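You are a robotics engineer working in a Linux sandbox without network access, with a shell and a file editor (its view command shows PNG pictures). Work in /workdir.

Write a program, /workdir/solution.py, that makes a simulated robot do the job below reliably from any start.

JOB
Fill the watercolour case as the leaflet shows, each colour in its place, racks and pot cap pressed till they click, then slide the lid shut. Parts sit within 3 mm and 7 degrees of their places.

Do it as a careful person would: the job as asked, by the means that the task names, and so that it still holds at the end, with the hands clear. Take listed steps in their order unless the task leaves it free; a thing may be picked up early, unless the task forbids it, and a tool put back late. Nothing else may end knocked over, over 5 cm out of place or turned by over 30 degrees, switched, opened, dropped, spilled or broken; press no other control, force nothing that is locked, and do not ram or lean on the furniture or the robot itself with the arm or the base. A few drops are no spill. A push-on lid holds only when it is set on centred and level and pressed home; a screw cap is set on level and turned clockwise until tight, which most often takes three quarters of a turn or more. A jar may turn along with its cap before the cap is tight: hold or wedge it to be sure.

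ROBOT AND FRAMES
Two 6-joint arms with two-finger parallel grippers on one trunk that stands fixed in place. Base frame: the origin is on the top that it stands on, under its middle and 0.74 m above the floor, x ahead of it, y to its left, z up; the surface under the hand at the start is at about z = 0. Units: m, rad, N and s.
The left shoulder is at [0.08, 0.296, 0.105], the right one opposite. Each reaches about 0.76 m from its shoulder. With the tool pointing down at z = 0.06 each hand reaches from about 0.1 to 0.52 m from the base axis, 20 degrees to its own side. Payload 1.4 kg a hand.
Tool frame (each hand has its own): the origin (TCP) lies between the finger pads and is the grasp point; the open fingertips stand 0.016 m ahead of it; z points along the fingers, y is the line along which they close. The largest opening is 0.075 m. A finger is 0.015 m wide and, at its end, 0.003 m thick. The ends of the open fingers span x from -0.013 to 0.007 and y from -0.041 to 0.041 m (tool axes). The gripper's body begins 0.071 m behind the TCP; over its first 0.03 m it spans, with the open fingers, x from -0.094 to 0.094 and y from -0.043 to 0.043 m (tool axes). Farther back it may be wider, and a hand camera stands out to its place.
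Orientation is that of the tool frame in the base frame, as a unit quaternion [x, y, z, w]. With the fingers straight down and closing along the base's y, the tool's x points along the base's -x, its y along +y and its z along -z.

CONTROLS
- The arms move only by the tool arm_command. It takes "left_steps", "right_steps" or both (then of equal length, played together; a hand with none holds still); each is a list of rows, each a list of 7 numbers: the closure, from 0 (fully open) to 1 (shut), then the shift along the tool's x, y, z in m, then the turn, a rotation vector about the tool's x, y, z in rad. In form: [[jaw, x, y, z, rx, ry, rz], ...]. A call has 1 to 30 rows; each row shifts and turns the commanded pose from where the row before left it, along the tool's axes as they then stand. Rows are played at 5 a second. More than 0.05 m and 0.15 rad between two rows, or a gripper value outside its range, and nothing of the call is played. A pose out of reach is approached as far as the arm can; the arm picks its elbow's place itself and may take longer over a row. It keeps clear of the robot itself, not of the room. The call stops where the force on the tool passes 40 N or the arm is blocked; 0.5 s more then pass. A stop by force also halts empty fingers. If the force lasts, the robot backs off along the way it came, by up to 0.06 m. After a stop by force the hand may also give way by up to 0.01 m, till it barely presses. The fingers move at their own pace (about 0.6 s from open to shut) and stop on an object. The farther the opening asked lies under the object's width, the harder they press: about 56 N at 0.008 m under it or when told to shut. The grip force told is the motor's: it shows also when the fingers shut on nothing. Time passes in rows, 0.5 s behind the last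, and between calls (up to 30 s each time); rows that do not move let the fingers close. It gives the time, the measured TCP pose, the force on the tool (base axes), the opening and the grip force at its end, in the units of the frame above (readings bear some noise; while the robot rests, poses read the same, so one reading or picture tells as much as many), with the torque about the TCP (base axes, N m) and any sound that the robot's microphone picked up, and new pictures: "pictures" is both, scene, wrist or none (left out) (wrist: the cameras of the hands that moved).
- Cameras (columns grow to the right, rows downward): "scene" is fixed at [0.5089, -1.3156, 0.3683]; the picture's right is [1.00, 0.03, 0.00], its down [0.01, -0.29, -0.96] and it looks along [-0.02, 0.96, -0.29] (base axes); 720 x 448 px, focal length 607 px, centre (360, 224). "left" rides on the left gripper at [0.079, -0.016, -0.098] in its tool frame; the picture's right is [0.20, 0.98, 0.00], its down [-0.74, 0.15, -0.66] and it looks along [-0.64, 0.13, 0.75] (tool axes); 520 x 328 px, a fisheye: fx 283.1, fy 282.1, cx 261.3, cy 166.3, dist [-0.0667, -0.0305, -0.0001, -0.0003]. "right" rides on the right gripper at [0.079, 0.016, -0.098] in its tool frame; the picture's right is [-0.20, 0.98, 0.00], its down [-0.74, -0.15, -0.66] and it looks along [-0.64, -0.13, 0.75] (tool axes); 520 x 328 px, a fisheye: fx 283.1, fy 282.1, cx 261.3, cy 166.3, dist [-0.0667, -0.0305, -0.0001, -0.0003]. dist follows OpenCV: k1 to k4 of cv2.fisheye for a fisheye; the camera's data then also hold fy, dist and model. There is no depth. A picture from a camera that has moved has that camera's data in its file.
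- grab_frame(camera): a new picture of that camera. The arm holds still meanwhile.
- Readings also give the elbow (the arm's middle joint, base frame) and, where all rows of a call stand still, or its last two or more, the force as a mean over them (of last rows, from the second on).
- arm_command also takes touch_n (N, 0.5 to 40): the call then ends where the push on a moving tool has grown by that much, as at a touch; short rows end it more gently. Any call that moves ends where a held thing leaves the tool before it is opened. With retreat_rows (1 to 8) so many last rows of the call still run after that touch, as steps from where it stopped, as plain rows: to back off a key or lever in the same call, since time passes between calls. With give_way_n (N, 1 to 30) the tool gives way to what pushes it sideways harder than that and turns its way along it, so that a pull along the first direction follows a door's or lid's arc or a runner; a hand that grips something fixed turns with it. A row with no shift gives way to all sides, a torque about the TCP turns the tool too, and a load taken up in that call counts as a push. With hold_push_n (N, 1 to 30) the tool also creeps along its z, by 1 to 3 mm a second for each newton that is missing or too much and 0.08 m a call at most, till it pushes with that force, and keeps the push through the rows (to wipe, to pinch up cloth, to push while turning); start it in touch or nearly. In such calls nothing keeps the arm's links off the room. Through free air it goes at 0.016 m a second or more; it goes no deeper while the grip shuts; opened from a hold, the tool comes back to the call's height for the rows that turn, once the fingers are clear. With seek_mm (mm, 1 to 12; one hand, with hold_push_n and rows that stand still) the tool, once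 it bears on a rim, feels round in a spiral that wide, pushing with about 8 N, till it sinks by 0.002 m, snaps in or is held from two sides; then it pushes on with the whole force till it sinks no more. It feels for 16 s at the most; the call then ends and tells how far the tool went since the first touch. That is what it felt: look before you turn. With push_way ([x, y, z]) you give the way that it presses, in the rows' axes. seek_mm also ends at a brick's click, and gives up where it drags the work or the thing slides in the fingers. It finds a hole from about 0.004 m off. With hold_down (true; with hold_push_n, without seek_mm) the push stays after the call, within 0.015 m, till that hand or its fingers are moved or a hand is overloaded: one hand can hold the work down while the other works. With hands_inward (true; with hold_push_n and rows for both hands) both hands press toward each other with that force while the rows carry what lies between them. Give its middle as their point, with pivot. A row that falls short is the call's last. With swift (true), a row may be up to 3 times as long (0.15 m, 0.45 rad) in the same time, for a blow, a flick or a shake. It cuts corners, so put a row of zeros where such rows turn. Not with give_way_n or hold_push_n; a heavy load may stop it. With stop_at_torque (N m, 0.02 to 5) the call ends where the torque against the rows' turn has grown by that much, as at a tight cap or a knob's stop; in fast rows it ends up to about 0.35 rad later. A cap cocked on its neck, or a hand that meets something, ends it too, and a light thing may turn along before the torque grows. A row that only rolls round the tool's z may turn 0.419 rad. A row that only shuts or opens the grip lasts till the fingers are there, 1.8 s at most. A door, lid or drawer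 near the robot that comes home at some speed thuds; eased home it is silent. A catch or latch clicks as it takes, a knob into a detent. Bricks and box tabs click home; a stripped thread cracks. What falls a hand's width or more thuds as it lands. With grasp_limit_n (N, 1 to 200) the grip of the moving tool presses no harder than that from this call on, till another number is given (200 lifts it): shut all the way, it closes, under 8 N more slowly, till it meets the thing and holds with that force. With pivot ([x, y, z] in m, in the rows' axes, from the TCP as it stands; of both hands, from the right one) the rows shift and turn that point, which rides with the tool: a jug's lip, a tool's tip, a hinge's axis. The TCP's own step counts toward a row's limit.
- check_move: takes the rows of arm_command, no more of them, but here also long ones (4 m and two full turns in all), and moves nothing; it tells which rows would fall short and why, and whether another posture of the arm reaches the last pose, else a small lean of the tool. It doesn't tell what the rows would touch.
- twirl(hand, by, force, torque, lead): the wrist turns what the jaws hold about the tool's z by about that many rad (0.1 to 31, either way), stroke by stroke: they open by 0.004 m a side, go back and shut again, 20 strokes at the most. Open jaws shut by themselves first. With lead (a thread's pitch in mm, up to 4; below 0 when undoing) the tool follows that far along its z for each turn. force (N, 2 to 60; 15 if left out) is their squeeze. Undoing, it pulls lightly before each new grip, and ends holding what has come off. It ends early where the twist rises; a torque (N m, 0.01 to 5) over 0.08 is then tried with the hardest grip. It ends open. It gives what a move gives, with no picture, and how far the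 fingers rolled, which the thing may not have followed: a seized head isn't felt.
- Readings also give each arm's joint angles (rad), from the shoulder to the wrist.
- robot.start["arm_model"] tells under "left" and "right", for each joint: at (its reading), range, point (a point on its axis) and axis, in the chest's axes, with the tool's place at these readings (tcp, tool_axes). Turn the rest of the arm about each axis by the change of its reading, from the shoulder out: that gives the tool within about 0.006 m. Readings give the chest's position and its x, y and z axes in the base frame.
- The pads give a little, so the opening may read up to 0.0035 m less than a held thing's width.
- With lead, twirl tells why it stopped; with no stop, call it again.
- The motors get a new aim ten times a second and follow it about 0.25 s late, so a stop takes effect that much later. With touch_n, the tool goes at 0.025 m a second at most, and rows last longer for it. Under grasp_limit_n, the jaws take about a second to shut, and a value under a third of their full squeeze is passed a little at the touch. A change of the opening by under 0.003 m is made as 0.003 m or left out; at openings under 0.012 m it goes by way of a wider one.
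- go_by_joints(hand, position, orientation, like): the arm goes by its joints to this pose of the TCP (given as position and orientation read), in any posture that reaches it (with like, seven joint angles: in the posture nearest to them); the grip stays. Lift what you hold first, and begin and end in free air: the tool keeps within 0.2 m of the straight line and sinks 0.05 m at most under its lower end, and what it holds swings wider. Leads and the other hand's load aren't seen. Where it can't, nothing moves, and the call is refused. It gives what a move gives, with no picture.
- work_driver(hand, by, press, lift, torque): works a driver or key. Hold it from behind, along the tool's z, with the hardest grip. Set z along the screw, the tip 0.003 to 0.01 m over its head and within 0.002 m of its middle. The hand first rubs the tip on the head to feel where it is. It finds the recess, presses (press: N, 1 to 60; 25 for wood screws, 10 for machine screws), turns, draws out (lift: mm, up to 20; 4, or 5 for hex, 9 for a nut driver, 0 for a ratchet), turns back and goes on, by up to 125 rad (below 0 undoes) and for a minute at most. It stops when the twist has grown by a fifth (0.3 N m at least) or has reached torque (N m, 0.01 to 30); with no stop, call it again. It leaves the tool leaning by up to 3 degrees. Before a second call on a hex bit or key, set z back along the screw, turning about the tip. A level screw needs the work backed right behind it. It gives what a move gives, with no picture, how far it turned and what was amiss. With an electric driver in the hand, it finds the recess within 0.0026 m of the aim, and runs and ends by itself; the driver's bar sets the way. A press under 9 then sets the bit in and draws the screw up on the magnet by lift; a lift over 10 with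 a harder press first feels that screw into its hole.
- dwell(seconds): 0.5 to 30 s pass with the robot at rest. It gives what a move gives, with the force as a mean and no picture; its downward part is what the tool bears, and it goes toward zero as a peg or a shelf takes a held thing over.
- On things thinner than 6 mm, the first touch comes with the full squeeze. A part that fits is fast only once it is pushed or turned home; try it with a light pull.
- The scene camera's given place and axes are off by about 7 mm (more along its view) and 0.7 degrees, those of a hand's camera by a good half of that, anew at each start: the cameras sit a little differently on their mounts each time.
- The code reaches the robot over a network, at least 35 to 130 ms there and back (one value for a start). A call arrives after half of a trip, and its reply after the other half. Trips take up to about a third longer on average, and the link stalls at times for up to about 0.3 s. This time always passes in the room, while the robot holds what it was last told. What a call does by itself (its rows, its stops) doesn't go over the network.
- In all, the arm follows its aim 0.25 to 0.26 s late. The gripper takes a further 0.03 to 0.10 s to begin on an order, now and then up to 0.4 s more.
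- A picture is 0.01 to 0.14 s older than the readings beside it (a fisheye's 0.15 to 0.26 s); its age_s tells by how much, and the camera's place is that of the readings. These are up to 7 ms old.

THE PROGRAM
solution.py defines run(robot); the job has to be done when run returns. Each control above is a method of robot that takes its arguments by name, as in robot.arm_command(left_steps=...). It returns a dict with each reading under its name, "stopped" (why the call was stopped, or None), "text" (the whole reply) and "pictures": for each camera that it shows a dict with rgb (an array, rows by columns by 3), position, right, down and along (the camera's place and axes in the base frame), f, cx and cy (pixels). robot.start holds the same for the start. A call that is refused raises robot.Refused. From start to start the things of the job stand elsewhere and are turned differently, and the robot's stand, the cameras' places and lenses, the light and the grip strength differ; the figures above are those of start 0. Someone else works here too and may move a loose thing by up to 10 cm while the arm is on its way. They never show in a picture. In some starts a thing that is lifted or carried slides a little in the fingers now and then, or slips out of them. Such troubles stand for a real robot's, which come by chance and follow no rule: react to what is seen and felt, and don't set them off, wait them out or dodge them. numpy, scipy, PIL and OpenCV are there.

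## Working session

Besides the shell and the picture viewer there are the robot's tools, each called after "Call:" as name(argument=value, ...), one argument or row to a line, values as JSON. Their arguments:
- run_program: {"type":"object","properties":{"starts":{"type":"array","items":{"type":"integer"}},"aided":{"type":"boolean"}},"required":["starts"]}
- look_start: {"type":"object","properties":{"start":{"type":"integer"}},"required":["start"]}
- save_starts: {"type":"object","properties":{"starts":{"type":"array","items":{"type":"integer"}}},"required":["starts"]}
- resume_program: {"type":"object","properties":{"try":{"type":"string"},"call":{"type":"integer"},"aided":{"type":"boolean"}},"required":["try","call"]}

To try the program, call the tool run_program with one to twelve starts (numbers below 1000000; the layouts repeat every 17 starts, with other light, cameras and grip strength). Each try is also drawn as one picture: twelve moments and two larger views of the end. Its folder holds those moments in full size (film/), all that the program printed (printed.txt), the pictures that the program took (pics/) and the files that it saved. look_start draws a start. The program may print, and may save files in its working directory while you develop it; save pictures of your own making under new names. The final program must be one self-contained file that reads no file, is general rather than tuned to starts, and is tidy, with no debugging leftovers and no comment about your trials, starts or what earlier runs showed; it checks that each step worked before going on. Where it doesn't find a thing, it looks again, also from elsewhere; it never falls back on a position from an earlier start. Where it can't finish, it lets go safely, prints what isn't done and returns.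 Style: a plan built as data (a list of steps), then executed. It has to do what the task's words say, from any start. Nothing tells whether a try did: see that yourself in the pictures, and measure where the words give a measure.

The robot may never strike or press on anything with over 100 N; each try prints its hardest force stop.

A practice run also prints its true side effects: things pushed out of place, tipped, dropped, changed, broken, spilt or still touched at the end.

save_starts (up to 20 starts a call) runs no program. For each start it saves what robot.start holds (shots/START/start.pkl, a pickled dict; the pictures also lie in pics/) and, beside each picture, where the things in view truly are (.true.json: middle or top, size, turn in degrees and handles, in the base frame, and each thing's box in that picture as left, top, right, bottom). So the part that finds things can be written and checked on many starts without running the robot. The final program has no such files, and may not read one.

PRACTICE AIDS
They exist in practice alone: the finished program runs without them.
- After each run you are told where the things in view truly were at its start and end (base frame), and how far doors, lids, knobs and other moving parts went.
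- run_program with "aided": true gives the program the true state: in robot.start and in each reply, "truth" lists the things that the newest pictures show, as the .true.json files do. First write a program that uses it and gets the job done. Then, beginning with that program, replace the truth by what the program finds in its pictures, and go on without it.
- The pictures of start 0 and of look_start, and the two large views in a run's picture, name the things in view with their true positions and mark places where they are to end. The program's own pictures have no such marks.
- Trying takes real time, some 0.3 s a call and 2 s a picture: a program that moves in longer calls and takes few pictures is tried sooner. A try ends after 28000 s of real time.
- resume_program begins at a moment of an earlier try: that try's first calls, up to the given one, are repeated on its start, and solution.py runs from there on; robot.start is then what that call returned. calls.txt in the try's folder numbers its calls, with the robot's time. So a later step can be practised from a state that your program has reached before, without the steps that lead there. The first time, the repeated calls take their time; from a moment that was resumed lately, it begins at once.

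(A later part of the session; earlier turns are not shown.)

```bash
cd /workdir && python t90.py; cat dev.py | head -120
```

```text
('brush', 'ok') 7 sc [0.36, 0.4, 0.53, 0.58, 0.58] xy [1.0, 1.0, 2.0, 3.3, 3.7] z [0.5, 0.8, 2.2, 5.2, 6.3] max [2.1, 2.3, 3.0, 4.5, 5.1]
('cap', 'ok') 5 sc [0.52, 0.52, 0.53, 0.56, 0.57] xy [0.5, 0.6, 0.9, 1.1, 1.1] z [-1.1, -1.0, -0.8, 1.5, 1.7] max [1.0, 1.1, 1.5, 2.1, 2.2]
('pan', 'high') 146 sc [0.24, 0.4, 0.64, 0.76, 0.81] xy [0.0, 0.2, 0.6, 1.6, 3.1] z [-6.2, 0.7, 7.0, 8.4, 9.1] max [1.4, 1.7, 4.1, 6.6, 11.5]
('pan', 'ok') 146 sc [0.35, 0.48, 0.73, 0.84, 0.9] xy [0.1, 0.1, 0.4, 0.9, 2.4] z [-3.6, -0.0, 1.1, 2.3, 3.0] max [0.2, 0.4, 1.0, 2.9, 5.8]
('pan', 'tiltx') 146 sc [0.28, 0.4, 0.63, 0.73, 0.79] xy [0.6, 1.3, 2.1, 3.0, 3.5] z [-0.2, 2.7, 4.3, 5.7, 7.5] max [1.2, 2.4, 4.0, 6.7, 8.9]
('pan', 'tilty') 146 sc [0.32, 0.4, 0.57, 0.67, 0.73] xy [0.6, 1.4, 3.0, 3.7, 4.3] z [-3.8, 0.2, 4.2, 7.2, 10.4] max [0.8, 2.3, 5.3, 7.3, 10.6]
('pot', 'BAD') 1 sc [0.63, 0.63, 0.63, 0.63, 0.63] xy [0.7, 0.7, 0.7, 0.7, 0.7] z [-3.1, -3.1, -3.1, -3.1, -3.1] max [2.6, 2.6, 2.6, 2.6, 2.6]
('pot', 'high') 4 sc [0.61, 0.62, 0.68, 0.76, 0.77] xy [1.9, 2.0, 2.4, 2.7, 2.8] z [-6.7, -6.3, -0.6, 4.6, 5.0] max [3.0, 3.0, 3.1, 3.7, 3.8]
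('pot', 'ok') 4 sc [0.71, 0.71, 0.73, 0.79, 0.8] xy [0.2, 0.2, 0.3, 0.8, 0.9] z [-1.1, -1.1, -0.6, 0.1, 0.2] max [0.5, 0.5, 0.9, 1.2, 1.2]
('pot', 'tilt') 4 sc [0.58, 0.59, 0.67, 0.7, 0.7] xy [1.8, 1.9, 2.7, 3.2, 3.3] z [-4.9, -3.8, 3.5, 5.0, 5.1] max [2.4, 2.6, 3.6, 3.9, 3.9]
('rack', 'ok') 34 sc [0.81, 0.82, 0.86, 0.9, 0.91] xy [0.1, 0.1, 0.3, 0.5, 0.6] z [-1.0, -0.8, 0.5, 1.2, 1.3] max [0.2, 0.3, 0.5, 0.8, 0.9]
('well', 'BAD') 1 sc [0.38, 0.38, 0.38, 0.38, 0.38] xy [0.8, 0.8, 0.8, 0.8, 0.8] z [-2.3, -2.3, -2.3, -2.3, -2.3] max [1.8, 1.8, 1.8, 1.8, 1.8]
('well', 'high') 11 sc [0.68, 0.73, 0.82, 0.86, 0.87] xy [2.1, 2.4, 3.1, 3.7, 3.7] z [3.8, 4.1, 4.7, 5.2, 5.4] max [2.3, 2.4, 3.9, 5.9, 6.0]
('well', 'ok') 11 sc [0.87, 0.88, 0.91, 0.93, 0.94] xy [0.4, 0.4, 0.7, 0.9, 0.9] z [-1.1, -1.1, -0.4, 0.1, 0.2] max [0.6, 0.6, 0.8, 1.1, 1.1]
('well', 'tilt') 11 sc [0.65, 0.66, 0.75, 0.81, 0.82] xy [1.8, 1.9, 2.2, 3.0, 3.2] z [-0.7, -0.1, 3.4, 4.2, 4.3] max [2.2, 2.2, 3.7, 4.8, 5.1]


# ================================================================ development harness
import pickle, io, glob as _glob, traceback, time as _time
np.set_printoptions(precision=1, suppress=True, linewidth=200)
QUIET = False
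class Spy:
    def __init__(s, robot, count=0):
        s.robot, s.count, s.log, s.start, s.Refused, s.views = robot, count, [], robot.start, robot.Refused, []
    def __getattr__(s, name):
        def call(**k):
            s.count += 1
            r = getattr(s.robot, name)(**k)
            s.log.append((s.count, name, {a: b for a, b in k.items() if 'steps' not in a}, {a: b for a, b in r.items() if a != 'pictures'}))
            extra = [l for l in r['text'].split('\n') if not l.startswith(('left_', 'right_', 'chest', 'clock')) and 'joints allow' not in l]
            if name != 'grab_frame' and extra: note('  >>', ' | '.join(extra)[:300])
            return r
        return call
SPY = None
LINES = []
def note(*items):
    def show(x):
        if isinstance(x, np.ndarray) and x.shape == (6,): return '[%.1f %.1f %.1f | %.1f %.1f %.1f]' % (*(x[:3] / MM), *(x[3:] / DEG))
        return str(x)
    line = ' '.join([str(SPY.count if SPY else '')] + [show(x) for x in items])
    LINES.append(line)
    if not QUIET: print(line)
def _shared():
    out = {n: v for n, v in globals().items() if isinstance(v, (type, Kind, type(note))) and getattr(v, '__module__', None) == note.__module__}
    out['SPY'] = SPY
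    return out
def dump(obj, path):
    names = {id(v): n for n, v in _shared().items() if v is not None}
    class P(pickle.Pickler):
        def persistent_id(s, o): return names.get(id(o))
    with open(path, 'wb') as f: P(f).dump(obj)
def undump(path):
    class U(pickle.Unpickler):
        def persistent_load(s, n): return globals()[n]
    with open(path, 'rb') as f: return U(f).load()
def checkpoint(w, name):
    dump((SPY.count, w), f'ck_{name}.pkl'); flush(); return name + ' %ds' % (_time.time() - T0)
T0 = _time.time()
def flush():
    open('notes.txt', 'w').write('\n'.join(LINES) + '\n')
_look = Room.look
def _spied_look(room, arm):
    v = _look(room, arm)
    if SPY is not None and room.case is not None:
        SPY.views.append(dict(call=SPY.count, rgb=cv2.imencode('.jpg', v.rgb, [1, 97, cv2.IMWRITE_JPEG_SAMPLING_FACTOR, cv2.IMWRITE_JPEG_SAMPLING_FACTOR_444])[1], T=v.T, tool=v.tool, gap=v.gap, arm=arm.name, blocked=np.packbits(v.blocked), gain=v.gain, focal=v.focal, centre=v.centre, dist=v.dist,
                              case=room.case.T, parts=[(p.kind.name, p.T, p.colour) for p in room.parts], hold=arm.hold, held=arm.held and arm.held.kind.name))
    return v
Room.look = _spied_look
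_follow = Arm.follow
LAGS = []
def _spied_follow(arm, path, pace=0.04, still=1, forces=(0 * UP,), **k):
    q0 = arm.q
    _follow(arm, path, pace, still, forces, **k)
    if len(path): LAGS.append(dict(call=SPY.count, arm=arm.name, q0=q0, path=np.array(path), pace=pace, still=still, force=np.array(forces[-1]), aim=arm.aim, motor=arm.motor, q=arm.q, droop=arm.droop(arm.q), z=arm.tool[2, 3], friction=arm.friction(arm.q), rub=arm.rub))
Arm.follow = _spied_follow
_final_run = run
def run(robot):
    global SPY
    SPY = Spy(robot)
    try:
        if RESUME:
            SPY.count, w = undump(_glob.glob('/workdir/runs/%s*/ck_%s.pkl' % RESUME)[0])
        else:
            w = Worker(SPY)
        experiment(w)
    except Exception:
        print(" | ".join(l.strip() for l in traceback.format_exc(limit=-4).split("\n")[1:] if "~" not in l and "^" not in l)[-600:])
    finally:
        pickle.dump(dict(log=SPY.log, views=SPY.views, lags=LAGS), open('log.pkl', 'wb')); open('notes.txt', 'w').write('\n'.join(LINES) + '\n')
def pick(w, name, colour=None, k=0):
    return [p for p in w.room.parts if p.kind.name == name and (colour is None or p.colour == colour)][k]
def truth(name, near=None):
    """the true place of a thing in the case's frame (mm), from the latest reply that lists both"""
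    L = [e[3]['truth'] for e in SPY.log if e[3].get('truth')]
    if not L: return None
    cases = [t for l in L for t in l if t['name'] == 'watercolour case']
    if not cases: return None
    C = flat(*cases[-1]['centre'][:2], cases[-1]['yaw'] * DEG)
    out = [(apply(inv(C), np.array(t['centre'])) / MM, wrap(t['yaw'] - cases[-1]['yaw'], 180), t['tilt']) for t in L[-1] if name in t['name']]
    if near is not None: out = sorted(out, key=lambda o: norm(o[0][:2] - np.array(near)[:2]))[:1]
    return ' '.join('T(%.1f %.1f %.1f y%d t%d)' % (*(o[0] - (0 if near is None else np.array(near))), o[1], o[2]) for o in out)
```

```bash
cd /workdir && W=170 ./nn.sh 054_start19 680 795 | head -75
```

```text
684 held ['0.60', '0.60', '0.61'] 46 [-0.1 0.3 0.2 | -0.1 0.3 0.3] gap 29.0
684 case 0.76 n 295 [-1.2 -0.9 5.2 | -0.1 0.3 -0.0]
684 OFF [-1.1 -0.2 4.6 | 0.7 -0.6 -0.3] [ 0.7  0.  -1.5] T(-0.3 0.0 0.0 y0 t1)
686 held ['0.68', '0.68', '0.68'] 62 [-0.2 -0.3 0.3 | 0.3 -0.6 -0.2] gap 29.0
686 case 0.78 n 428 [-0.7 -0.4 5.4 | -0.6 0.3 -0.1]
686 ways 10 4.1
691 held ['0.60', '0.60', '0.60'] 46 [-0.1 0.3 0.2 | -0.0 0.3 0.2] gap 29.0
691 case 0.72 n 316 [0.8 0.1 5.4 | -0.3 0.3 0.1]
691 OFF [-1.9 -0.4 4.4 | 1.0 -0.8 -0.0] [-0.4 -0.4 -1. ] T(-0.3 0.0 0.0 y1 t1)
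698 case 0.79 n 454 [-0.8 -0.1 5.1 | -0.6 0.4 -0.1]
698 case 0.74 n 525 [-0.1 0.8 3.6 | 0.2 0.8 -0.1]
698 SITS black 0.57 [-0.0 0.1 1.2 | -0.3 -0.4 0.2] T(-0.3 0.0 0.0 y0 t0)
698 STEP inner well s13 845s
698 == inner well right True cost 0.2 r 0.14 tilt 18>0 w 32 c 0.0
703 spot well None ['0.18', '0.12'] [14.7 -8.2 -2.7 | -5.9 -4.6 -4.3] tilt 23
703 TROUBLE inner well the well is not where it was t2 851s
719 search 7 views; found [('well', np.float64(0.87)), ('well', np.float64(0.87)), ('pot', np.float64(0.6))] 18
719 STEP inner well None
719 == inner well right True cost 0.0 r 0.14 tilt 0>0 w 32 c 0.0
723 spot well None ['0.78'] [-1.8 1.2 -0.3 | 0.0 0.1 0.0] tilt 0
724   >> stopped in row 10 (right hand): the force on the tool passed its limit at 40 N (the readings are from after the stop); the
724 TROUBLE inner well the right arm was held up: stopped in row 10 (right hand): the force on the tool passed its limit at 40 N (the readings are from after the stop); t
739 search 6 views; found [('well', np.float64(0.85)), ('pot', np.float64(0.62))] 18
739 STEP inner well None
739 == inner well right True cost 0.7 r 0.14 tilt 0>0 w 32 c 0.0
742 spot well None ['0.83'] [-0.4 0.5 -0.6 | 0.1 0.0 0.0] tilt 0
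743 feel: seen -0.6 felt [19.8 19.8] [-6.8 -2.8 37.6]
745 spot well None ['0.71'] [-0.5 1.7 -0.1 | 0.1 0.1 0.1] tilt 0
745 miss [5.9 0.9 -13.2 | 0.1 1.0 -0.1]
746 miss [6.2 1.5 -12.8 | 0.0 1.2 0.6]
747 miss [6.3 1.4 -12.7 | -0.0 1.2 0.4]
748 miss [6.1 1.3 -13.1 | 0.1 1.1 0.4]
749 miss [6.1 1.3 -13.1 | 0.1 1.1 0.4]
750 miss [6.4 1.4 -13.1 | 0.3 0.8 0.3]
751 miss [6.1 1.0 -13.3 | 0.3 0.8 0.1]
752 TROUBLE inner well the hand did not get to the well t4 903s
766 search 6 views; found [('well', np.float64(0.84)), ('pot', np.float64(0.62))] 18
766 STEP inner well None
766 == inner well right True cost 1.1 r 0.14 tilt 0>0 w 32 c 0.0
769 spot well None ['0.74'] [-1.3 -0.1 -0.5 | -0.0 0.1 0.0] tilt 0
770   >> right hand out of reach, row 3 (row 3: the arm would meet the robot's body; short by 0.003 m and 0.017 rad) | stops so far: 1, 
770 TROUBLE inner well the right arm was held up: out of reach t5 926s
785 search 6 views; found [('well', np.float64(0.86)), ('pot', np.float64(0.63))] 18
785 STEP inner well None
785 == inner well right True cost 0.7 r 0.14 tilt 7>8 w 32 c 0.0
788 spot well None ['0.84'] [-1.2 0.6 0.3 | -0.2 -0.0 -0.1] tilt 0
789   >> stopped in row 10 (right hand): the force on the tool passed its limit at 40 N (the readings are from after the stop); the
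789 TROUBLE inner well the right arm was held up: stopped in row 10 (right hand): the force on the tool passed its limit at 40 N (the readings are from after the stop); t
```

```bash
cd /workdir && python vw.py 054_start19 703,723,745,788 2>&1 | tail -3; python t85.py 054_start19 721 746; W=170 ./nn.sh 054_start19 660 684 | tail -22
```

```text
usage: vw.py [-h] [-s S] [-c C] [-z Z] [-n] run [calls ...]
vw.py: error: argument calls: invalid int value: '703,723,745,788'
722 arm r pad [ 145 -189   66] t0 F [ 3 -1  2] g46.0 lag [ 3  0  1 -1 -1 -3] want [ 144 -187   68] 
724 arm r pad [ 139 -188    7] t1 F [ 1 -2  3] g46.0  stopped in row 10 (right hand): the forc
725 go_ r pad [ 139 -188    7] t0 F [ 1 -1  1] g46.0  
726 arm r pad [ 137 -189    7] t1 F [1 0 0] g53.8  
727 arm r pad [ 128 -196   66] t1 F [-1  2 -2] g53.8 lag [ 0  0 -3  1  0  0] want [ 129 -194   67] 
728 arm r pad [ 178 -124  157] t7 F [-1 -1 -2] g53.8 lag [ 0  0 -1  1  2  2] want [ 178 -126  157] 
730 arm r pad [ 208 -178  146] t8 F [0 1 2] g53.8 lag [-1 -1  1  0 -2  1] want [ 211 -177  146] 
732 arm r pad [ 171 -182  147] t5 F [ 1 -1 -3] g53.8 lag [ 1 -1 -2 -1  1  1] want [ 170 -183  147] 
734 arm r pad [ 215 -264  147] t5 F [ 0  1 -2] g53.8 lag [-1  0 -2  2 -1  1] want [ 216 -263  147] 
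736 arm r pad [ 109 -145  149] t6 F [ 1  0 -1] g53.8 lag [ 1  0 -1  1 -1 -1] want [ 109 -147  147] 
738 arm r pad [ 41 -96 152] t5 F [1 0 2] g53.8 lag [ 1 -1  1 -1  1 -2] want [ 41 -96 152] 
740 go_ r pad [ 41 -96 152] t5 F [2 1 1] g53.8  
741 arm r pad [ 143 -187   67] t0 F [-1  1  1] g46.0 lag [-1  1  1 -1 -1  1] want [ 144 -186   68] 
743 arm r pad [ 140 -193   24] t1 F [-7 -3 38] g45.3 lag [ -1   6  10 -18   3   1] want [ 143 -186   -5] 
744 arm r pad [ 142 -190   26] t0 F [-3 -1 21] g45.5 lag [-1  3  5 -9  3  1] want [ 143 -186   13] 
746 arm r pad [ 141 -190   26] t0 F [-1 -2 19] g45.8 lag [ 1  3  5 -9  3  0] want [ 143 -184   13] 
666 case 0.67 n 415 [-0.4 -1.8 1.1 | -0.5 0.7 -0.1]
666 case 0.76 n 665 [0.2 2.3 1.2 | -0.2 0.7 0.1]
666 SITS brown 0.75 [-0.3 0.3 -0.2 | -0.4 -2.0 -0.3] T(-0.3 0.0 0.0 y0 t0)
666 STEP black pan s12 813s
666 == black pan left True cost 0.0 r 0.32 tilt 0>0 w 30 c 0.0
671 spot pan black ['0.64'] [-0.9 -2.0 -1.4 | 0.0 -0.1 -0.1] tilt 0
671   colour black 3.0 [7.  6.9 6.8]
672 feel: seen -1.5 felt [1.1 1.1] [ 1.2 -1.3 10.3]
673 spot pan black ['0.59'] [0.4 -0.5 -0.2 | -0.0 -0.0 0.3] tilt 0
673 miss [1.6 0.5 7.3 | -0.1 0.0 0.2]
674 miss [-0.4 0.0 -0.4 | -0.0 0.1 0.1]
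675 gap 29.0 51.2 [-0.  -0.  -0.8]
679 held ['0.66', '0.55', '0.67'] 62 [-1.4 -0.5 0.1 | 0.1 -0.5 0.0] gap 29.0
679 case 0.78 n 429 [-0.5 -3.1 4.1 | -0.4 0.2 -0.0]
679 ways 10 4.0
684 held ['0.60', '0.60', '0.61'] 46 [-0.1 0.3 0.2 | -0.1 0.3 0.3] gap 29.0
684 case 0.76 n 295 [-1.2 -0.9 5.2 | -0.1 0.3 -0.0]
684 OFF [-1.1 -0.2 4.6 | 0.7 -0.6 -0.3] [ 0.7  0.  -1.5] T(-0.3 0.0 0.0 y0 t1)
```

```bash
cd /workdir && python vw.py 054_start19 703 723 742 745 769 788 2>&1 | tail -3; ls runs/054_start19 runs/054_start19/film | head -40
```

```text
[59, 61, 68, 75, 77, 84, 86, 93, 97, 100, 103, 111, 113, 120, 127, 131, 134, 138, 150, 152, 158, 163, 167, 170, 175, 177, 183, 188, 190, 195, 197, 202, 204, 209, 211, 214, 216, 218, 223, 225, 227, 229, 234, 240, 243, 245, 251, 257, 263, 265, 271, 276, 278, 283, 287, 290, 295, 297, 304, 309, 311, 316, 318, 323, 325, 330, 332, 335, 337, 339, 341, 345, 347, 349, 351, 356, 362, 368, 370, 376, 381, 385, 388, 393, 395, 403, 409, 415, 417, 424, 429, 433, 436, 442, 444, 450, 456, 462, 464, 470, 475, 479, 482, 487, 489, 495, 500, 502, 507, 509, 514, 516, 521, 525, 528, 531, 533, 539, 544, 546, 551, 553, 558, 562, 565, 568, 570, 577, 582, 584, 589, 591, 596, 600, 603, 606, 608, 614, 620, 626, 628, 635, 641, 645, 647, 654, 659, 663, 666, 671, 673, 679, 684, 686, 691, 695, 698, 703, 707, 709, 711, 713, 715, 717, 719, 723, 729, 731, 733, 735, 737, 739, 742, 745, 756, 758, 760, 762, 764, 766, 769, 775, 777, 779, 781, 783, 785, 788, 794, 796, 798, 800, 802, 804, 807, 810, 821, 823, 825, 827, 829, 832, 834, 840]
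runs/054_start19:
calls.txt
ck_s0.pkl
ck_s1.pkl
ck_s10.pkl
ck_s11.pkl
ck_s12.pkl
ck_s13.pkl
ck_s2.pkl
ck_s3.pkl
ck_s4.pkl
ck_s5.pkl
ck_s6.pkl
ck_s7.pkl
ck_s8.pkl
ck_s9.pkl
ck_t0.pkl
ck_t1.pkl
ck_t2.pkl
ck_t3.pkl
ck_t4.pkl
ck_t5.pkl
ck_t6.pkl
ck_t7.pkl
ck_t8.pkl
film
film.png
log.pkl
notes.txt
pics
printed.txt
solution.py

runs/054_start19/film:
00_0s.png
01_31s.png
02_92s.png
03_160s.png
04_259s.png
05_359s.png
```

View /workdir/pics/a.png

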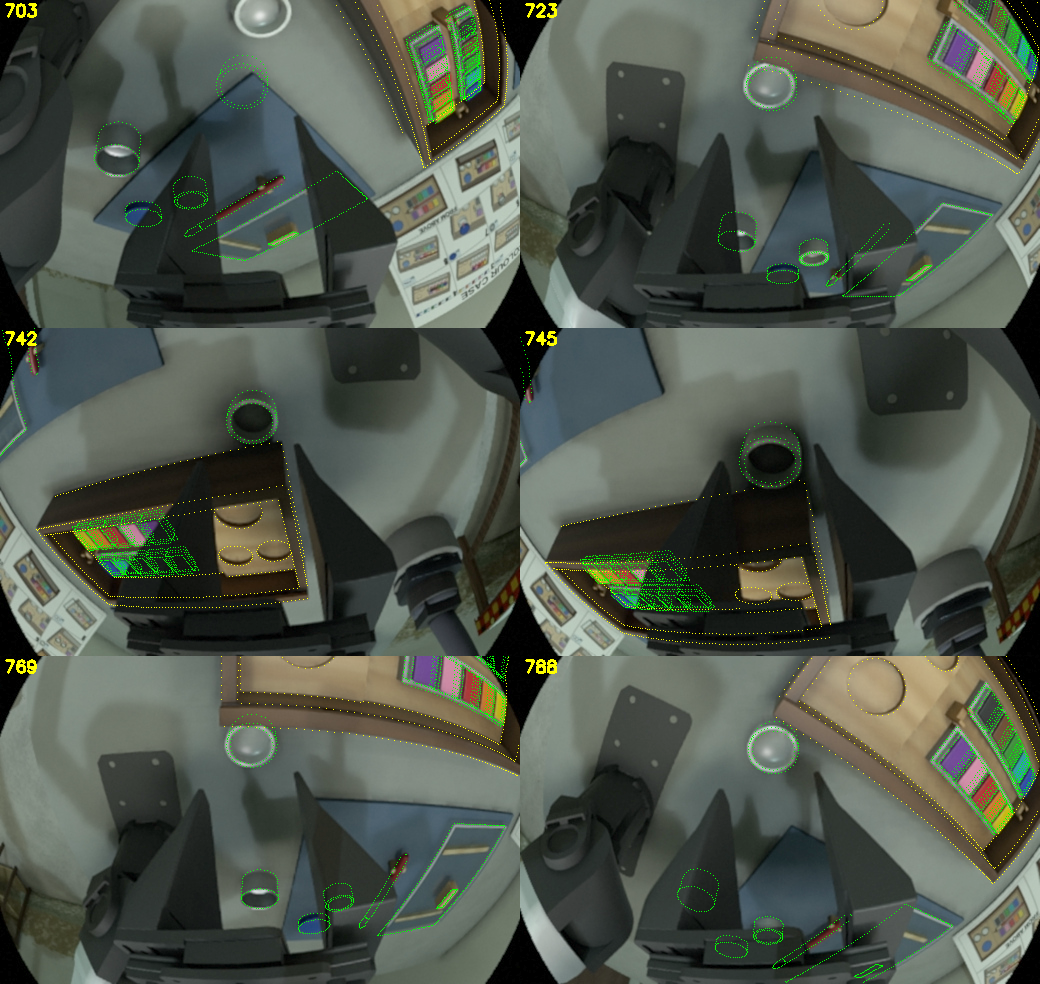

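```bash
cd /workdir && W=150 ./nn.sh 054_start33 672 712 | head -40; python t85.py 054_start33 674 690; python vw.py 054_start33 678 681 683 | tail -1 | cut -c1-100
```

```text
677 case 0.67 n 569 [-0.9 -0.5 -0.1 | -0.4 0.6 0.1]
677 case 0.70 n 456 [0.0 0.3 0.3 | -0.4 1.3 0.1]
677 SITS well 0.91 [-0.9 -0.2 -1.1 | -0.7 0.7 -0.0] T(-1.4 -0.9 0.1 y-89 t0)
677 STEP outer well s14 713s
677 == outer well right False cost 4.1 r 0.75 tilt 59>0 w 2 c 2.0
680 spot well None ['0.75', '0.39'] [2.2 -2.1 2.3 | 0.7 -1.0 -0.8] tilt 15
681 feel: seen -0.1 felt [13.3 13.3] [-2.1  0.8  3.5]
683 spot well None ['0.67'] [10.2 -4.7 1.2 | -10.5 -10.3 0.6] tilt 1
683 miss [-2.7 7.0 -7.7 | 13.6 1.0 4.3]
684 miss [-1.9 13.6 -1.5 | -1.4 -0.4 -0.0]
685 miss [-0.2 13.3 -2.1 | -1.6 0.0 -0.2]
686 miss [-0.3 14.1 -1.8 | -1.7 0.0 0.0]
687 miss [-0.1 13.5 -2.4 | -1.6 0.0 0.0]
688 miss [0.0 15.8 -1.8 | -1.8 0.1 -0.0]
689 miss [0.4 15.1 -1.8 | -1.8 0.1 -0.0]
690 TROUBLE outer well the hand did not get to the well t7 735s
706 search 7 views; found [('brush', np.float64(0.73)), ('cap', np.float64(0.69)), ('well', np.float64(0.61))] 18
706 STEP outer well None
706 == outer well right False cost 4.2 r 0.76 tilt 59>0 w 2 c 2.0
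709 spot well None ['0.73'] [4.7 2.9 1.9 | 0.4 -0.3 0.7] tilt 1
709 TROUBLE outer well the right arm can't reach t8 758s
675 go_ l pad [-74 518 178] t16 F [1 0 0] g75.0  
675 go_ r pad [ 387 -356   93] t0 F [-1  0 -3] g39.8  
676 arm r pad [ 385 -384   94] t19 F [ 3 -2  0] g39.8 lag [-1 -3  2  1  2 -2] want [ 386 -384   95] 
678 go_ r pad [ 385 -384   94] t20 F [ 3 -1  0] g39.8  
679 arm r pad [ 684 -629   73] t59 F [0 1 1] g21.8 lag [-1  3  2 -2 -1 -1] want [ 684 -628   70] 
681 arm r pad [ 712 -648   26] t62 F [-2  1  4] g21.6 lag [ 1  5  1  0 -1 -1] want [ 711 -643    5] 
682 arm r pad [ 710 -643   28] t60 F [-8  5  2] g21.8 lag [ 1  3 -3  3  1  1] want [ 711 -643   24] 
684 arm r pad [ 718 -647   36] t75 F [ 0 -1  2] g21.8 lag [ 1  4  2 -2 -1  2] want [ 717 -644   22] 
685 arm r pad [ 719 -645   36] t75 F [-7  3  4] g21.8 lag [ 1  4 -2  4  1  1] want [ 717 -644   22] 
686 arm r pad [ 719 -645   37] t75 F [-8  3  2] g21.6 lag [ 1  3 -2  4  1 -1] want [ 717 -644   22] 
687 arm r pad [ 718 -645   36] t75 F [-6  4  3] g21.6 lag [ 1  4 -2  4  1 -1] want [ 717 -644   22] 
688 arm r pad [ 720 -645   38] t75 F [-7  3  3] g21.6 lag [ 0  3 -1  3  1 -1] want [ 717 -644   22] 
689 arm r pad [ 720 -645   37] t75 F [-7  4  2] g21.6 lag [ 0  3 -2  4  0 -1] want [ 717 -644   22] 
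[49, 51, 57, 64, 66, 73, 77, 80, 83, 93, 95, 101, 108, 110, 117, 121, 124, 127, 136, 138, 144, 150, Traceback (most recent call last):
  File "/workdir/vw.py", line 19, in <module>
    v=V[c];im=canvas(v,a.s,.8)
      ~^^^
KeyError: 678
```

```bash
cd /workdir && W=150 ./nn.sh 054_start33 200 232 | head -30;  W=150 ./nn.sh 054_start31 455 566 | grep -v "^[0-9]* case" | head -90
```

```text
200 spot pan red ['0.84'] [-0.2 2.5 3.9 | 0.0 0.0 -0.0] tilt 0
200   colour red 1.7 [15.2  9.7 10. ]
201 feel: seen 3.9 felt [7.1 7.1] [-3.7  3.5 12.9]
202 spot pan red ['0.68'] [-1.8 -1.1 -0.1 | -0.0 0.1 -0.5] tilt 0
202 miss [0.8 -2.2 3.5 | 0.4 0.6 -0.7]
203 miss [-0.2 -0.2 0.9 | 0.0 0.1 0.2]
204 gap 19.0 55.6 [-0.   0.4  0.5]
209 held ['0.71', '0.72', '0.72'] 59 [-0.4 -0.2 0.1 | -0.3 0.3 0.4] gap 18.8
210   >> stopped in row 6 (right hand): the held thing left the tool
210 TROUBLE red pan the right arm was held up: stopped in row 6 (right hand): the held thing left the tool
225 search 6 views; found [('black', np.float64(0.81)), ('red', np.float64(0.73)), ('green', np.float64(0.71)), ('purple', np.float64(0.61)), ('pink',
225 STEP red pan None
225 == red pan right True cost 0.0 r 0.31 tilt 0>0 w 30 c 0.0
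228 spot pan red ['0.73'] [0.4 0.7 0.5 | 0.1 0.0 -1.7] tilt 0
228   colour red 0.6 [14.2  7.4  7.8]
229 feel: seen 0.7 felt [2.9 2.9] [ 0.2  0.6 10.1]
230 spot pan red ['0.71'] [0.5 1.0 -0.2 | -0.1 0.1 1.1] tilt 0
230 miss [2.6 0.5 7.0 | -0.4 0.2 1.1]
231 miss [-0.2 -1.2 -0.0 | 0.2 -0.0 0.2]
232 gap 29.1 56.0 [ 0.3 -1.5 -0.5]
455 gap 28.8 53.0 [-0.4 -0.7 -1.5]
459 held ['0.56', '0.58', '0.57'] 62 [-1.4 -0.3 -0.1 | -0.0 -0.4 0.6] gap 28.8
459 ways 6 5.3
464 held ['0.63', '0.64', '0.64'] 46 [0.3 -0.1 0.3 | 0.3 1.4 -0.2] gap 28.8
464 OFF [0.6 0.5 0.7 | -0.8 1.2 0.2] [-2.2  0.5  0.3] T(-0.1 0.7 0.0 y1 t0)
471 SITS black 0.57 [-3.7 0.5 9.7 | -1.4 12.1 -0.9] T(-0.1 0.7 0.0 y1 t0)
471 == black pan right True cost 0.3 r 0.21 tilt 12>0 w 30 c 0.0
474 spot pan black ['0.85', '0.83', '0.77'] [3.4 -1.4 -6.3 | -0.7 -1.2 0.7] tilt 11
474   colour black 1.7 [8.1 7.9 8.4]
475   >> stopped in row 12 (right hand): the force on the tool passed its limit at 40 N (the readings are from 
475 TROUBLE black pan the right arm was held up: stopped in row 12 (right hand): the force on the tool passed its limit at 40 N (the readings are from
492 search 7 views; found [] 18
492 STEP black pan None
492 == black pan right True cost 0.7 r 0.21 tilt 5>15 w 30 c 0.0
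495 spot pan black ['0.76', '0.77', '0.62'] [-2.3 0.3 4.3 | 0.8 -0.5 0.0] tilt 11
495   colour black 3.1 [6.8 6.8 6.8]
497 spot pan black ['0.59'] [-1.1 3.7 1.1 | -0.3 -1.7 -0.4] tilt 9
497 miss [-1.5 -2.4 1.8 | 0.2 1.8 -0.5]
498 miss [0.0 -0.2 0.8 | 0.1 -0.1 0.2]
499 gap 28.8 53.4 [-0.6 -1.8  0.9]
503 held ['0.56', '0.64', '0.64'] 62 [-1.8 1.9 1.6 | 0.8 -1.6 -0.8] gap 28.8
503 ways 6 5.3
508 held ['0.45', '0.47', '0.46'] 46 [-0.7 0.5 -0.5 | 0.4 -1.5 0.0] gap 28.8
508 OFF [-3.8 3.4 10.0 | 0.1 -0.9 0.4] [-4.6  1.3  9.1] T(1.8 1.3 5.0 y0 t10)
510 held ['0.51', '0.53', '0.53'] 62 [1.0 0.5 -0.4 | 0.3 1.6 0.1] gap 28.8
510 ways 6 5.2
515 held ['0.40', '0.43', '0.43'] 46 [-0.5 -0.3 -0.6 | 0.1 -1.5 0.2] gap 28.8
515 OFF [-4.8 3.0 9.3 | 0.3 -1.1 0.0] [-5.4  1.9  9.5] T(3.1 0.6 4.0 y0 t16)
517 held ['0.49', '0.51', '0.51'] 62 [0.6 -0.8 -0.0 | 0.5 0.9 0.2] gap 28.8
517 ways 10 3.5
522 held ['0.46', '0.50', '0.54'] 46 [-6.2 -2.1 3.8 | -0.3 -10.7 -0.3] gap 28.8
522 OFF [5.5 0.0 8.3 | 1.3 -10.5 0.1] [-3.5 -1.5  9.5] T(6.2 0.5 5.0 y0 t16)
524 held ['0.58', '0.63', '0.63'] 62 [-0.5 0.0 0.3 | -0.0 -1.3 -0.1] gap 28.8
524 ways 6 3.8
529 held ['0.52', '0.54', '0.54'] 46 [-0.1 -0.4 0.2 | -0.2 0.1 0.4] gap 28.8
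529 OFF [-2.6 -0.3 5.2 | 0.1 0.9 -0.4] [-2.2  0.2  5.5] T(-1.1 0.5 2.0 y0 t3)
531 TROUBLE black pan the black pan would not go in t3 561s
545 search 6 views; found [] 18
547   >> stopped in row 28 (right hand): the held thing left the tool; the commanded pose is now the measured o
547 TROUBLE black pan the right arm was held up: stopped in row 28 (right hand): the held thing left the tool; the commanded pose is now the measured 
565 search 7 views; found [('pan', np.float64(0.85))] 18
565 STEP black pan None
565 TROUBLE black pan the black pan is out of reach t5 592s
```

```bash
cd /workdir && cat t52.py dl.py; cat > t91.py <<'E'
from dl import *
import json,glob
for s in range(17):
    T={}
    for f in glob.glob(f'shots/{s}/**/*.true.json',recursive=True):
        d=json.load(open(f));d=d if isinstance(d,list) else d.get('things',d)
        for t in d: T[(t['name'],tuple(np.round(t['centre'],3)))]=t
    out=[]
    for t in T.values():
        c=np.array(t['centre']);r=min(norm(c[:2]-(.06,y)) for y in (.3,-.3))
        if r>.6 and not any(k in t['name'] for k in('leaflet','board','mat')): out.append('%s %.2f z%.0f t%d'%(t['name'].split()[-1],r,c[2]*1000,t['tilt']))
    print(s,len(T),'; '.join(sorted(out)))
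E
python t91.py
```

```text
from t19 import *
import lib
class Sim(Worker):
    def __init__(s,room,arms): s.room,s.hands,s.arms,s.done,s.busy,s.txt=room,arms,room.arms,{},arms[0],''; s.homes=[b.T for b in room.boards]
    def take(s,part,m): s.txt+=" %s%s%d>%d(%.1f)"%("PINCH "*int(m.grasp.width<.004),m.arm.name[0],tilt_of(m.start@m.grasp.T@DOWN)/DEG,tilt_of(m.end@m.grasp.shut@DOWN)/DEG,m.cost)
    def put(s,part,m): part.T=m.end
    def insert(s,part,m,step): part.T=m.end; part.seat=inv(s.room.case.T)@m.end; return True
    def search(s,*a): pass
    def approach(s,*a): return True
    def drag(s,d):
        p=d.part;p.drags+=1;T=dragged(p,apply(d.tool,fingertip(d.tool)),d.way)
        s.txt+=' D%s(%d,t%d,g%.1f)'%(p.kind.name[0],norm(d.way)/MM,tilt_of(d.tool@DOWN)/DEG,d.gain)
        if p.kind is BOARD_KIND:
            for q in s.room.parts:
                if q.seat is None and q.kind is LID_KIND: q.T=T@inv(p.T)@q.T
            p.T=T
        else: p.T=s.room.settled(p.kind,levelled(T))
    def slide(s,part,path,force=0):
        m,done=farthest_move(s.room,s.hands,part,path);s.txt+=' S%s(%d/%d)'%(part.kind.name[0],len(done),len(path));return done[-1]
    def spot_case(s,v): pass
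    def draw_back(s,a): pass
for s in map(int,sys.argv[1:]):
    room,arms=getroom(s);w=Sim(room,arms);out='';t0=time.time()
    un=[c for c in ROW if not any(p.colour==c for p in room.parts)]
    for p in room.parts:
        if p.kind is PAN_KIND: p.colour=p.colour or un.pop()
    for step in PLAN[1:-2]:
        if os.environ.get('LID') and step.kind not in (None,LID_KIND): p=w.part_for(step);p.seat=step.T;p.T=room.case.T@p.seat;continue
        w.txt='';t=time.time()
        try: step.action(w,step)
        except Trouble as e:
            w.txt+=' X '+str(e)
            if step.kind is not None and step.kind is not LID_KIND: p=w.part_for(step);p.seat=step.T;p.T=room.case.T@p.seat
        if len(w.txt)>28 or 'S' in w.txt or 'D' in w.txt or 'X' in w.txt or 'P' in w.txt: out+='\n   %s %.0fs:%s'%(step.name,time.time()-t,w.txt)
        if step.name=='lid':
            B=inv(room.bench)@room.case.T;out+=' case '+fmt(B)+' e%.1f'%min(entry_costs(a,room.case.T) for a in arms)
    print(s,'%.0fs'%(time.time()-t0),out,flush=True)
# load a checkpoint offline
from vw import *
import lib,types
def loadck(run,name):
    class U(pickle.Unpickler):
        def persistent_load(s,n): return None if n=='SPY' else getattr(lib,n)
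    return U(open(rundir(run)+'/ck_%s.pkl'%name,'rb')).load()[1]
def mm(x): return '[%.1f %.1f %.1f | %.1f %.1f %.1f]'%(*(x[:3]/MM),*(x[3:]/DEG))
lib.note=lambda *a:print(*[mm(x) if isinstance(x,np.ndarray) and x.shape==(6,) else x for x in a])
0 16 brush 0.61 z18 t11; lid 0.66 z25 t0; pot 0.65 z12 t0; well 0.72 z15 t0
1 16 brush 0.61 z18 t11; lid 0.72 z25 t0; well 0.74 z12 t14
2 16 
3 16 brush 0.62 z18 t11; lid 0.75 z23 t6; well 0.63 z9 t0
4 16 brush 0.63 z18 t11; lid 0.68 z25 t0; pot 0.65 z12 t0; well 0.63 z15 t0
5 16 brush 0.61 z18 t11; lid 0.66 z25 t0; well 0.69 z15 t0
6 16 brush 0.61 z18 t11; lid 0.66 z25 t0
7 16 
8 16 
9 16 
10 16 lid 0.74 z23 t5; pot 0.71 z12 t0
11 16 
12 16 brush 0.61 z18 t11; lid 0.67 z25 t0; pot 0.70 z16 t14
13 16 
14 16 
15 16 brush 0.61 z18 t11; lid 0.75 z24 t5; well 0.67 z12 t15
16 16 brush 0.61 z18 t11; lid 0.66 z25 t0; well 0.73 z12 t17
```

```bash
cd /workdir && ./build.sh dev.py x20.py; (python t52.py 0 1 3 4 5 > o1.txt 2>&1 &) ; python t52.py 6 10 12 15 16 > o2.txt 2>&1; sleep 20; cat o1.txt o2.txt | grep -v "^case goal\|^==" | cut -c1-170; cat t24.py
```

```text
0 25s 
   outer well 2s: PINCH r45>0(3.5) r0>0(0.0)
   lid 7s: Sc(25/25) r7>7(0.2) case (-139.1 9.8 0.0 y112.2 t0.0) e4.5
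1 45s 
   brown pan 6s: Dp(12,t30,g0.4) Dp(96,t30,g0.5) Dp(48,t24,g0.4) Dp(96,t14,g0.5) X the brown pan is out of reach
   outer well 2s: PINCH r48>0(3.9) r7>7(0.0)
   fetch the lid 9s: Sc(7/7) Db(96,t14,g2.0) r37>37(0.7)
   put the boards back 1s: Db(96,t14,g5.7)
   lid 10s: Sc(43/57) Sc(15/15) r7>7(0.0) case (-432.7 -291.6 0.0 y89.9 t0.0) e0.0
3 56s 
   teal pan 2s: Dp(60,t0,g2.1) r0>0(0.0)
   fetch the lid 8s: Sc(10/10) Db(96,t30,g2.5) r46>52(1.3)
   put the boards back 1s: Db(96,t35,g6.1)
   lid 15s: Sc(48/48) Dl(96,t40,g2.2) r30>30(0.5) r7>7(0.0) case (-445.8 -254.9 0.0 y85.9 t0.0) e0.0
4 32s 
   lid 10s: Sc(54/63) Sc(12/12) r15>14(0.3) case (-448.2 -239.9 0.0 y86.5 t0.0) e0.0
5 31s 
   purple pan 2s: Dp(60,t0,g2.3) r7>7(0.0)
   teal pan 0s: Dp(84,t0,g3.1) r0>0(0.0)
   outer well 2s: PINCH r45>0(3.1) r7>7(0.0)
   lid 10s: Sc(37/56) Sc(20/20) r7>7(0.1) case (-449.6 -264.7 0.0 y89.9 t0.0) e0.0
6 48s 
   purple pan 0s: Dp(96,t0,g2.3) r7>7(0.2)
   pot cap 1s: Dc(96,t50,g2.3) r44>45(1.4) r0>0(0.5)
   fetch the lid 8s: Sc(8/8) Db(96,t30,g2.0) r36>37(0.7)
   put the boards back 1s: Db(96,t30,g6.0)
   lid 10s: Sc(57/57) Dl(96,t14,g1.1) r7>7(0.2) case (-440.4 -244.4 0.0 y88.1 t0.0) e0.1
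10 40s 
   brown pan 0s: Dp(84,t14,g2.4) r0>0(0.0)
   pot 2s: PINCH r44>0(3.0) r0>0(0.0)
   pot cap 1s: Dc(96,t40,g2.5) r37>37(1.1) r0>0(0.5)
   fetch the lid 8s: Dl(96,t40,g2.3) Sc(7/7) Db(96,t14,g2.1) r33>30(0.6)
   put the boards back 1s: Db(96,t14,g6.0)
   lid 10s: Sc(47/54) Sc(8/8) r14>14(0.1) case (-434.0 -238.8 0.0 y89.0 t0.0) e0.0
12 42s 
   orange pan 3s: r47>0(1.7) r52>37(2.4) r0>0(0.0)
   red pan 0s: Dp(84,t14,g1.5) r7>7(0.1)
   pot 2s: PINCH r44>0(3.0) r0>0(0.0)
   fetch the lid 4s: Dl(96,t30,g1.7) r29>30(0.8)
   lid 6s: Sc(31/31) r0>0(0.0) case (-444.6 -236.7 0.0 y93.5 t0.0) e0.0
15 39s 
   outer well 2s: PINCH r38>0(2.8) r0>0(0.0)
   fetch the lid 7s: Sc(5/5) Db(96,t35,g2.4) r47>52(1.5)
   put the boards back 1s: Db(96,t35,g5.4)
   lid 9s: Sc(48/55) Sc(8/8) r7>7(0.3) case (-417.7 -299.7 0.0 y89.9 t0.0) e0.0
16 37s 
   outer well 2s: PINCH r53>0(4.6) r0>0(0.0)
   lid 7s: Sc(41/44) Sc(4/4) r7>7(0.2) case (-444.5 -260.4 0.0 y88.2 t0.0) e0.0
from t19 import *
ims=[]
for s in map(int,sys.argv[1:]):
    room,arms=getroom(s);im=np.full((600,640,3),255,np.uint8);B=inv(room.bench)
    def px(p): p=apply(B,p);return np.int32(np.c_[320-p[...,1]*520,110-p[...,0]*640*520/640])
    def box(T,lo,hi,col): cv2.polylines(im,[px(apply(T,MM*np.array([[lo[0],lo[1],0],[hi[0],lo[1],0],[hi[0],hi[1],0],[lo[0],hi[1],0]])))],True,col,1)
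    for T,lo,hi in room.furniture(): box(T,lo,hi,(120,60,0))
    box(room.case.T,(128,-68),(375,68),(0,160,0));box(room.leaflet,(0,-211),(146,211),(0,0,0))
    for p in room.parts:
        if p.kind.round: cv2.circle(im,tuple(px(p.middle[None])[0]),int(p.kind.half[0]*520),(255,0,0) if p.kind.name=='cap' else (0,0,200),1)
        else:
            for lo,hi in p.kind.boxes: box(p.T,lo,hi,(0,0,200))
    for a in room.arms:
        c=tuple(px(a.root[None])[0]);box(pose(a.root),(-39,-103),(39,103),(0,0,0))
        if a in arms: cv2.circle(im,c,260,(200,200,200),1);cv2.circle(im,c,int(.66*520),(200,200,200),1)
    cv2.circle(im,tuple(px(np.zeros((1,3)))[0]),28,(0,0,0),-1);cv2.putText(im,str(s),(5,60),0,.7,(0,0,0),2);ims.append(im[30:480])
sheet(ims,3)
```

```bash
cd /workdir && python t24.py 0 1 3 5 6 10 12 15 16
```

```text
(no output)
```

View /workdir/pics/a.png

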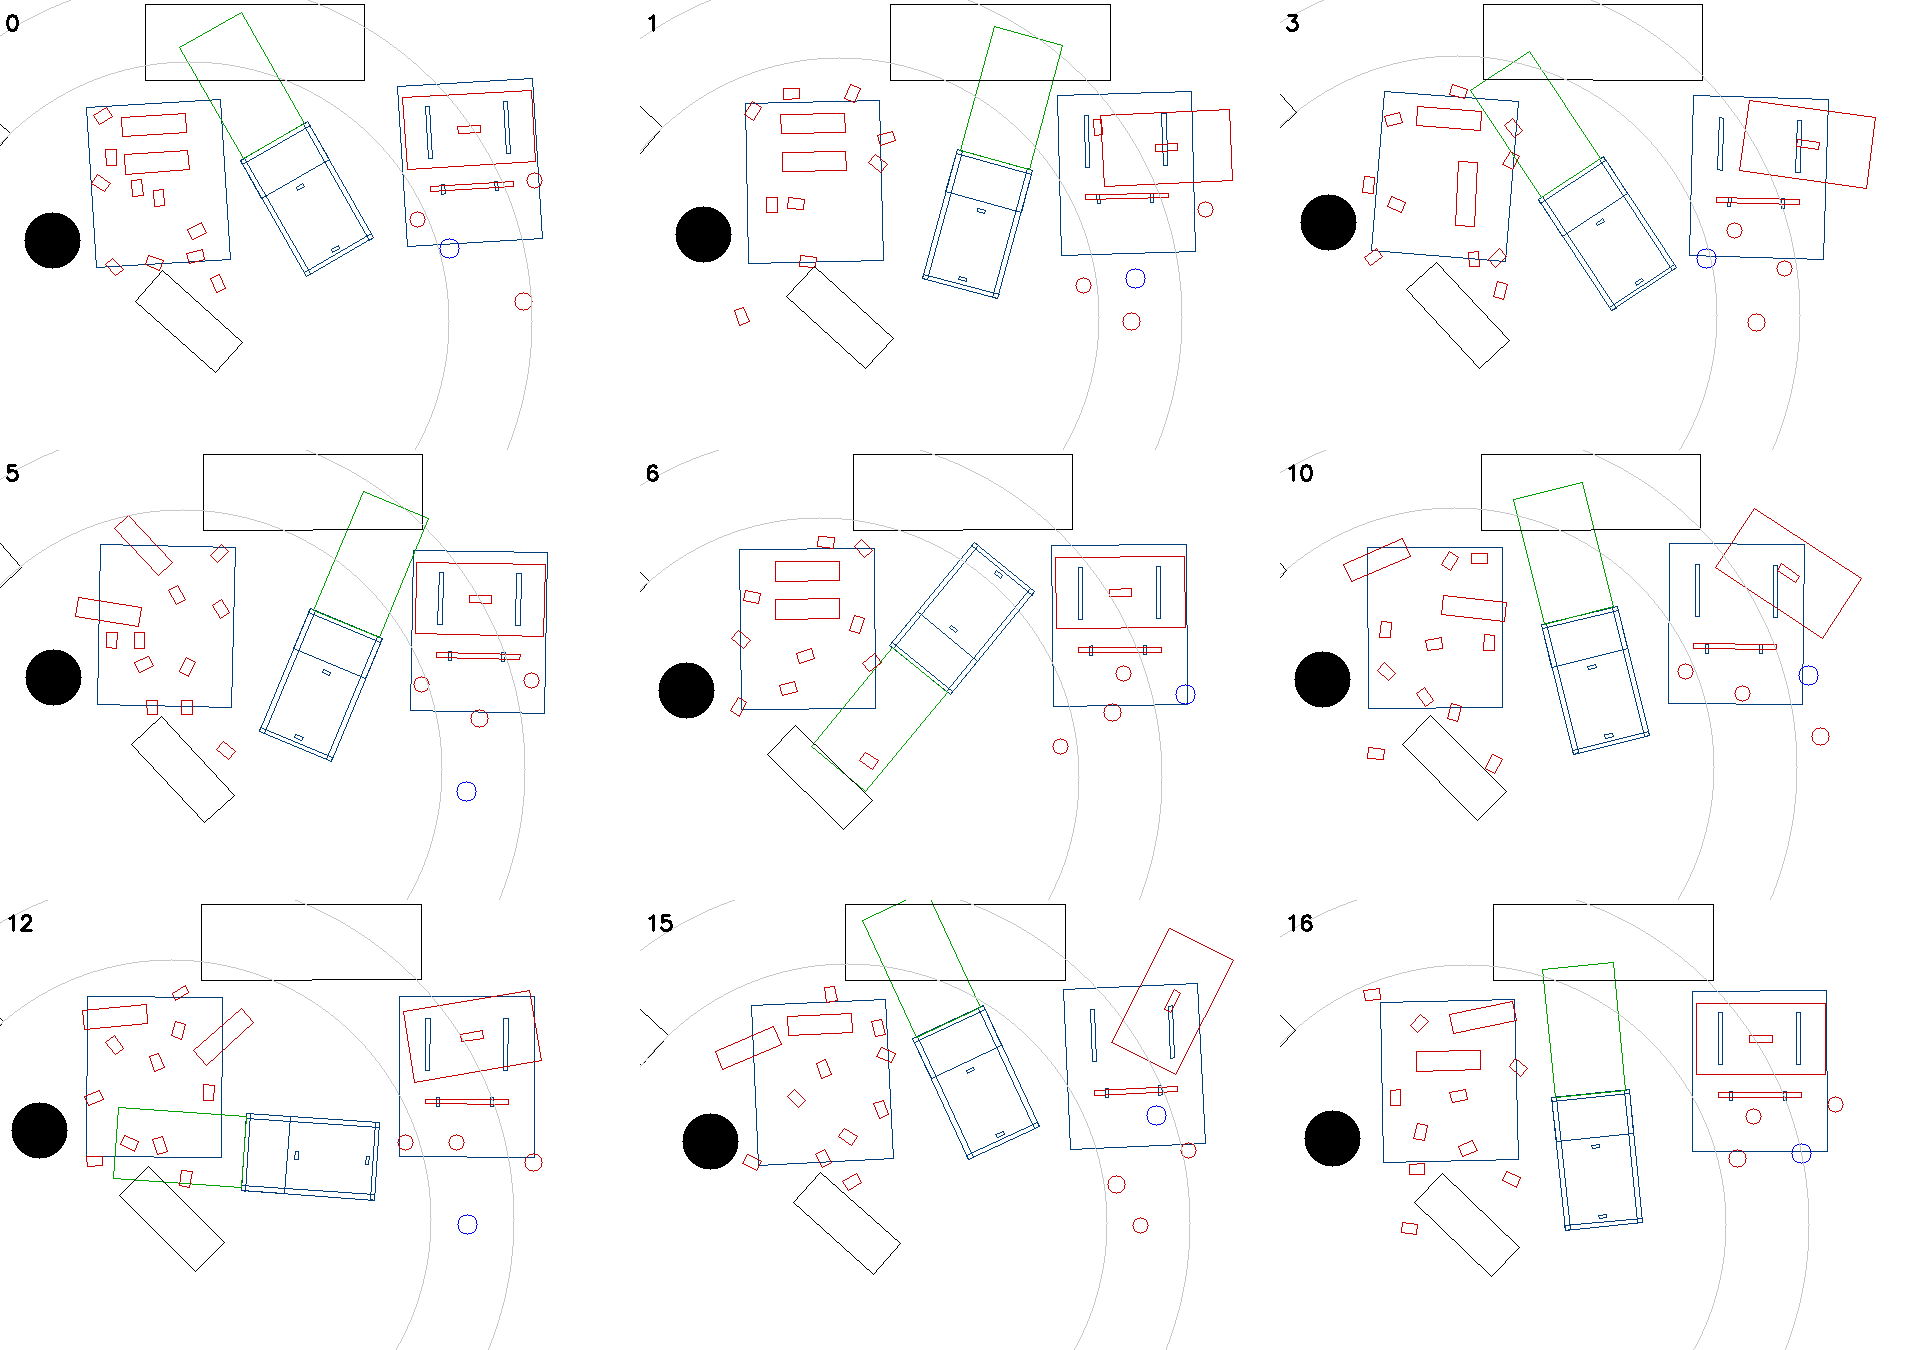

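```bash
cd /workdir && python vw.py 054_start33 680 683 709 -s 1.5 -c 2 | tail -1 | cut -c1-50; grep -n "def finger_hulls" -A22 src/a_geometry.py; grep -n "def hand_balls" -A25 src/a_geometry.py; grep -h "w 2 c\|w 1 c" runs/05[34]*/notes.txt | head -20
```

```text
[49, 51, 57, 64, 66, 73, 77, 80, 83, 93, 95, 101, 
235:def hand_balls(side, gap):
236-    camera = CAMERA_BALL + (0, -0.018 * side, 0, 0)
237-    return np.vstack([(FINGER_BALLS + (0, gap / 2, 0, 0)) * (1, s, 1, 1) for s in (1, -1)]
238-                     + [BODY_BALLS, camera])
239-
240-
241-def arm_balls(root, q):
242-    """Balls round the pillar and upper arm, balls round the forearm and wrist, and the tool pose."""
243-    base, shoulder, elbow, pitch, _, _, tool = links(root, q)
244-    upper = np.concatenate([placed(base, PILLAR_BALLS), placed(shoulder, UPPER_BALLS)], -2)
245-    return upper, np.concatenate([placed(elbow, FORE_BALLS), placed(pitch, MOTOR_BALLS)], -2), tool
246-
635 == outer well right False cost 2.8 r 0.67 tilt 39>0 w 2 c 2.0
656 == outer well right False cost 3.2 r 0.69 tilt 39>0 w 2 c 2.0
677 == outer well right False cost 4.1 r 0.75 tilt 59>0 w 2 c 2.0
706 == outer well right False cost 4.2 r 0.76 tilt 59>0 w 2 c 2.0
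725 == outer well right False cost 4.5 r 0.76 tilt 59>0 w 2 c 2.0
747 == outer well right False cost 5.5 r 0.77 tilt 59>0 w 2 c 2.0
769 == outer well right False cost 5.7 r 0.76 tilt 59>0 w 2 c 2.0
788 == outer well right False cost 6.6 r 0.76 tilt 59>0 w 2 c 2.0
818 == outer well right False cost 6.8 r 0.76 tilt 58>0 w 2 c 2.0
```

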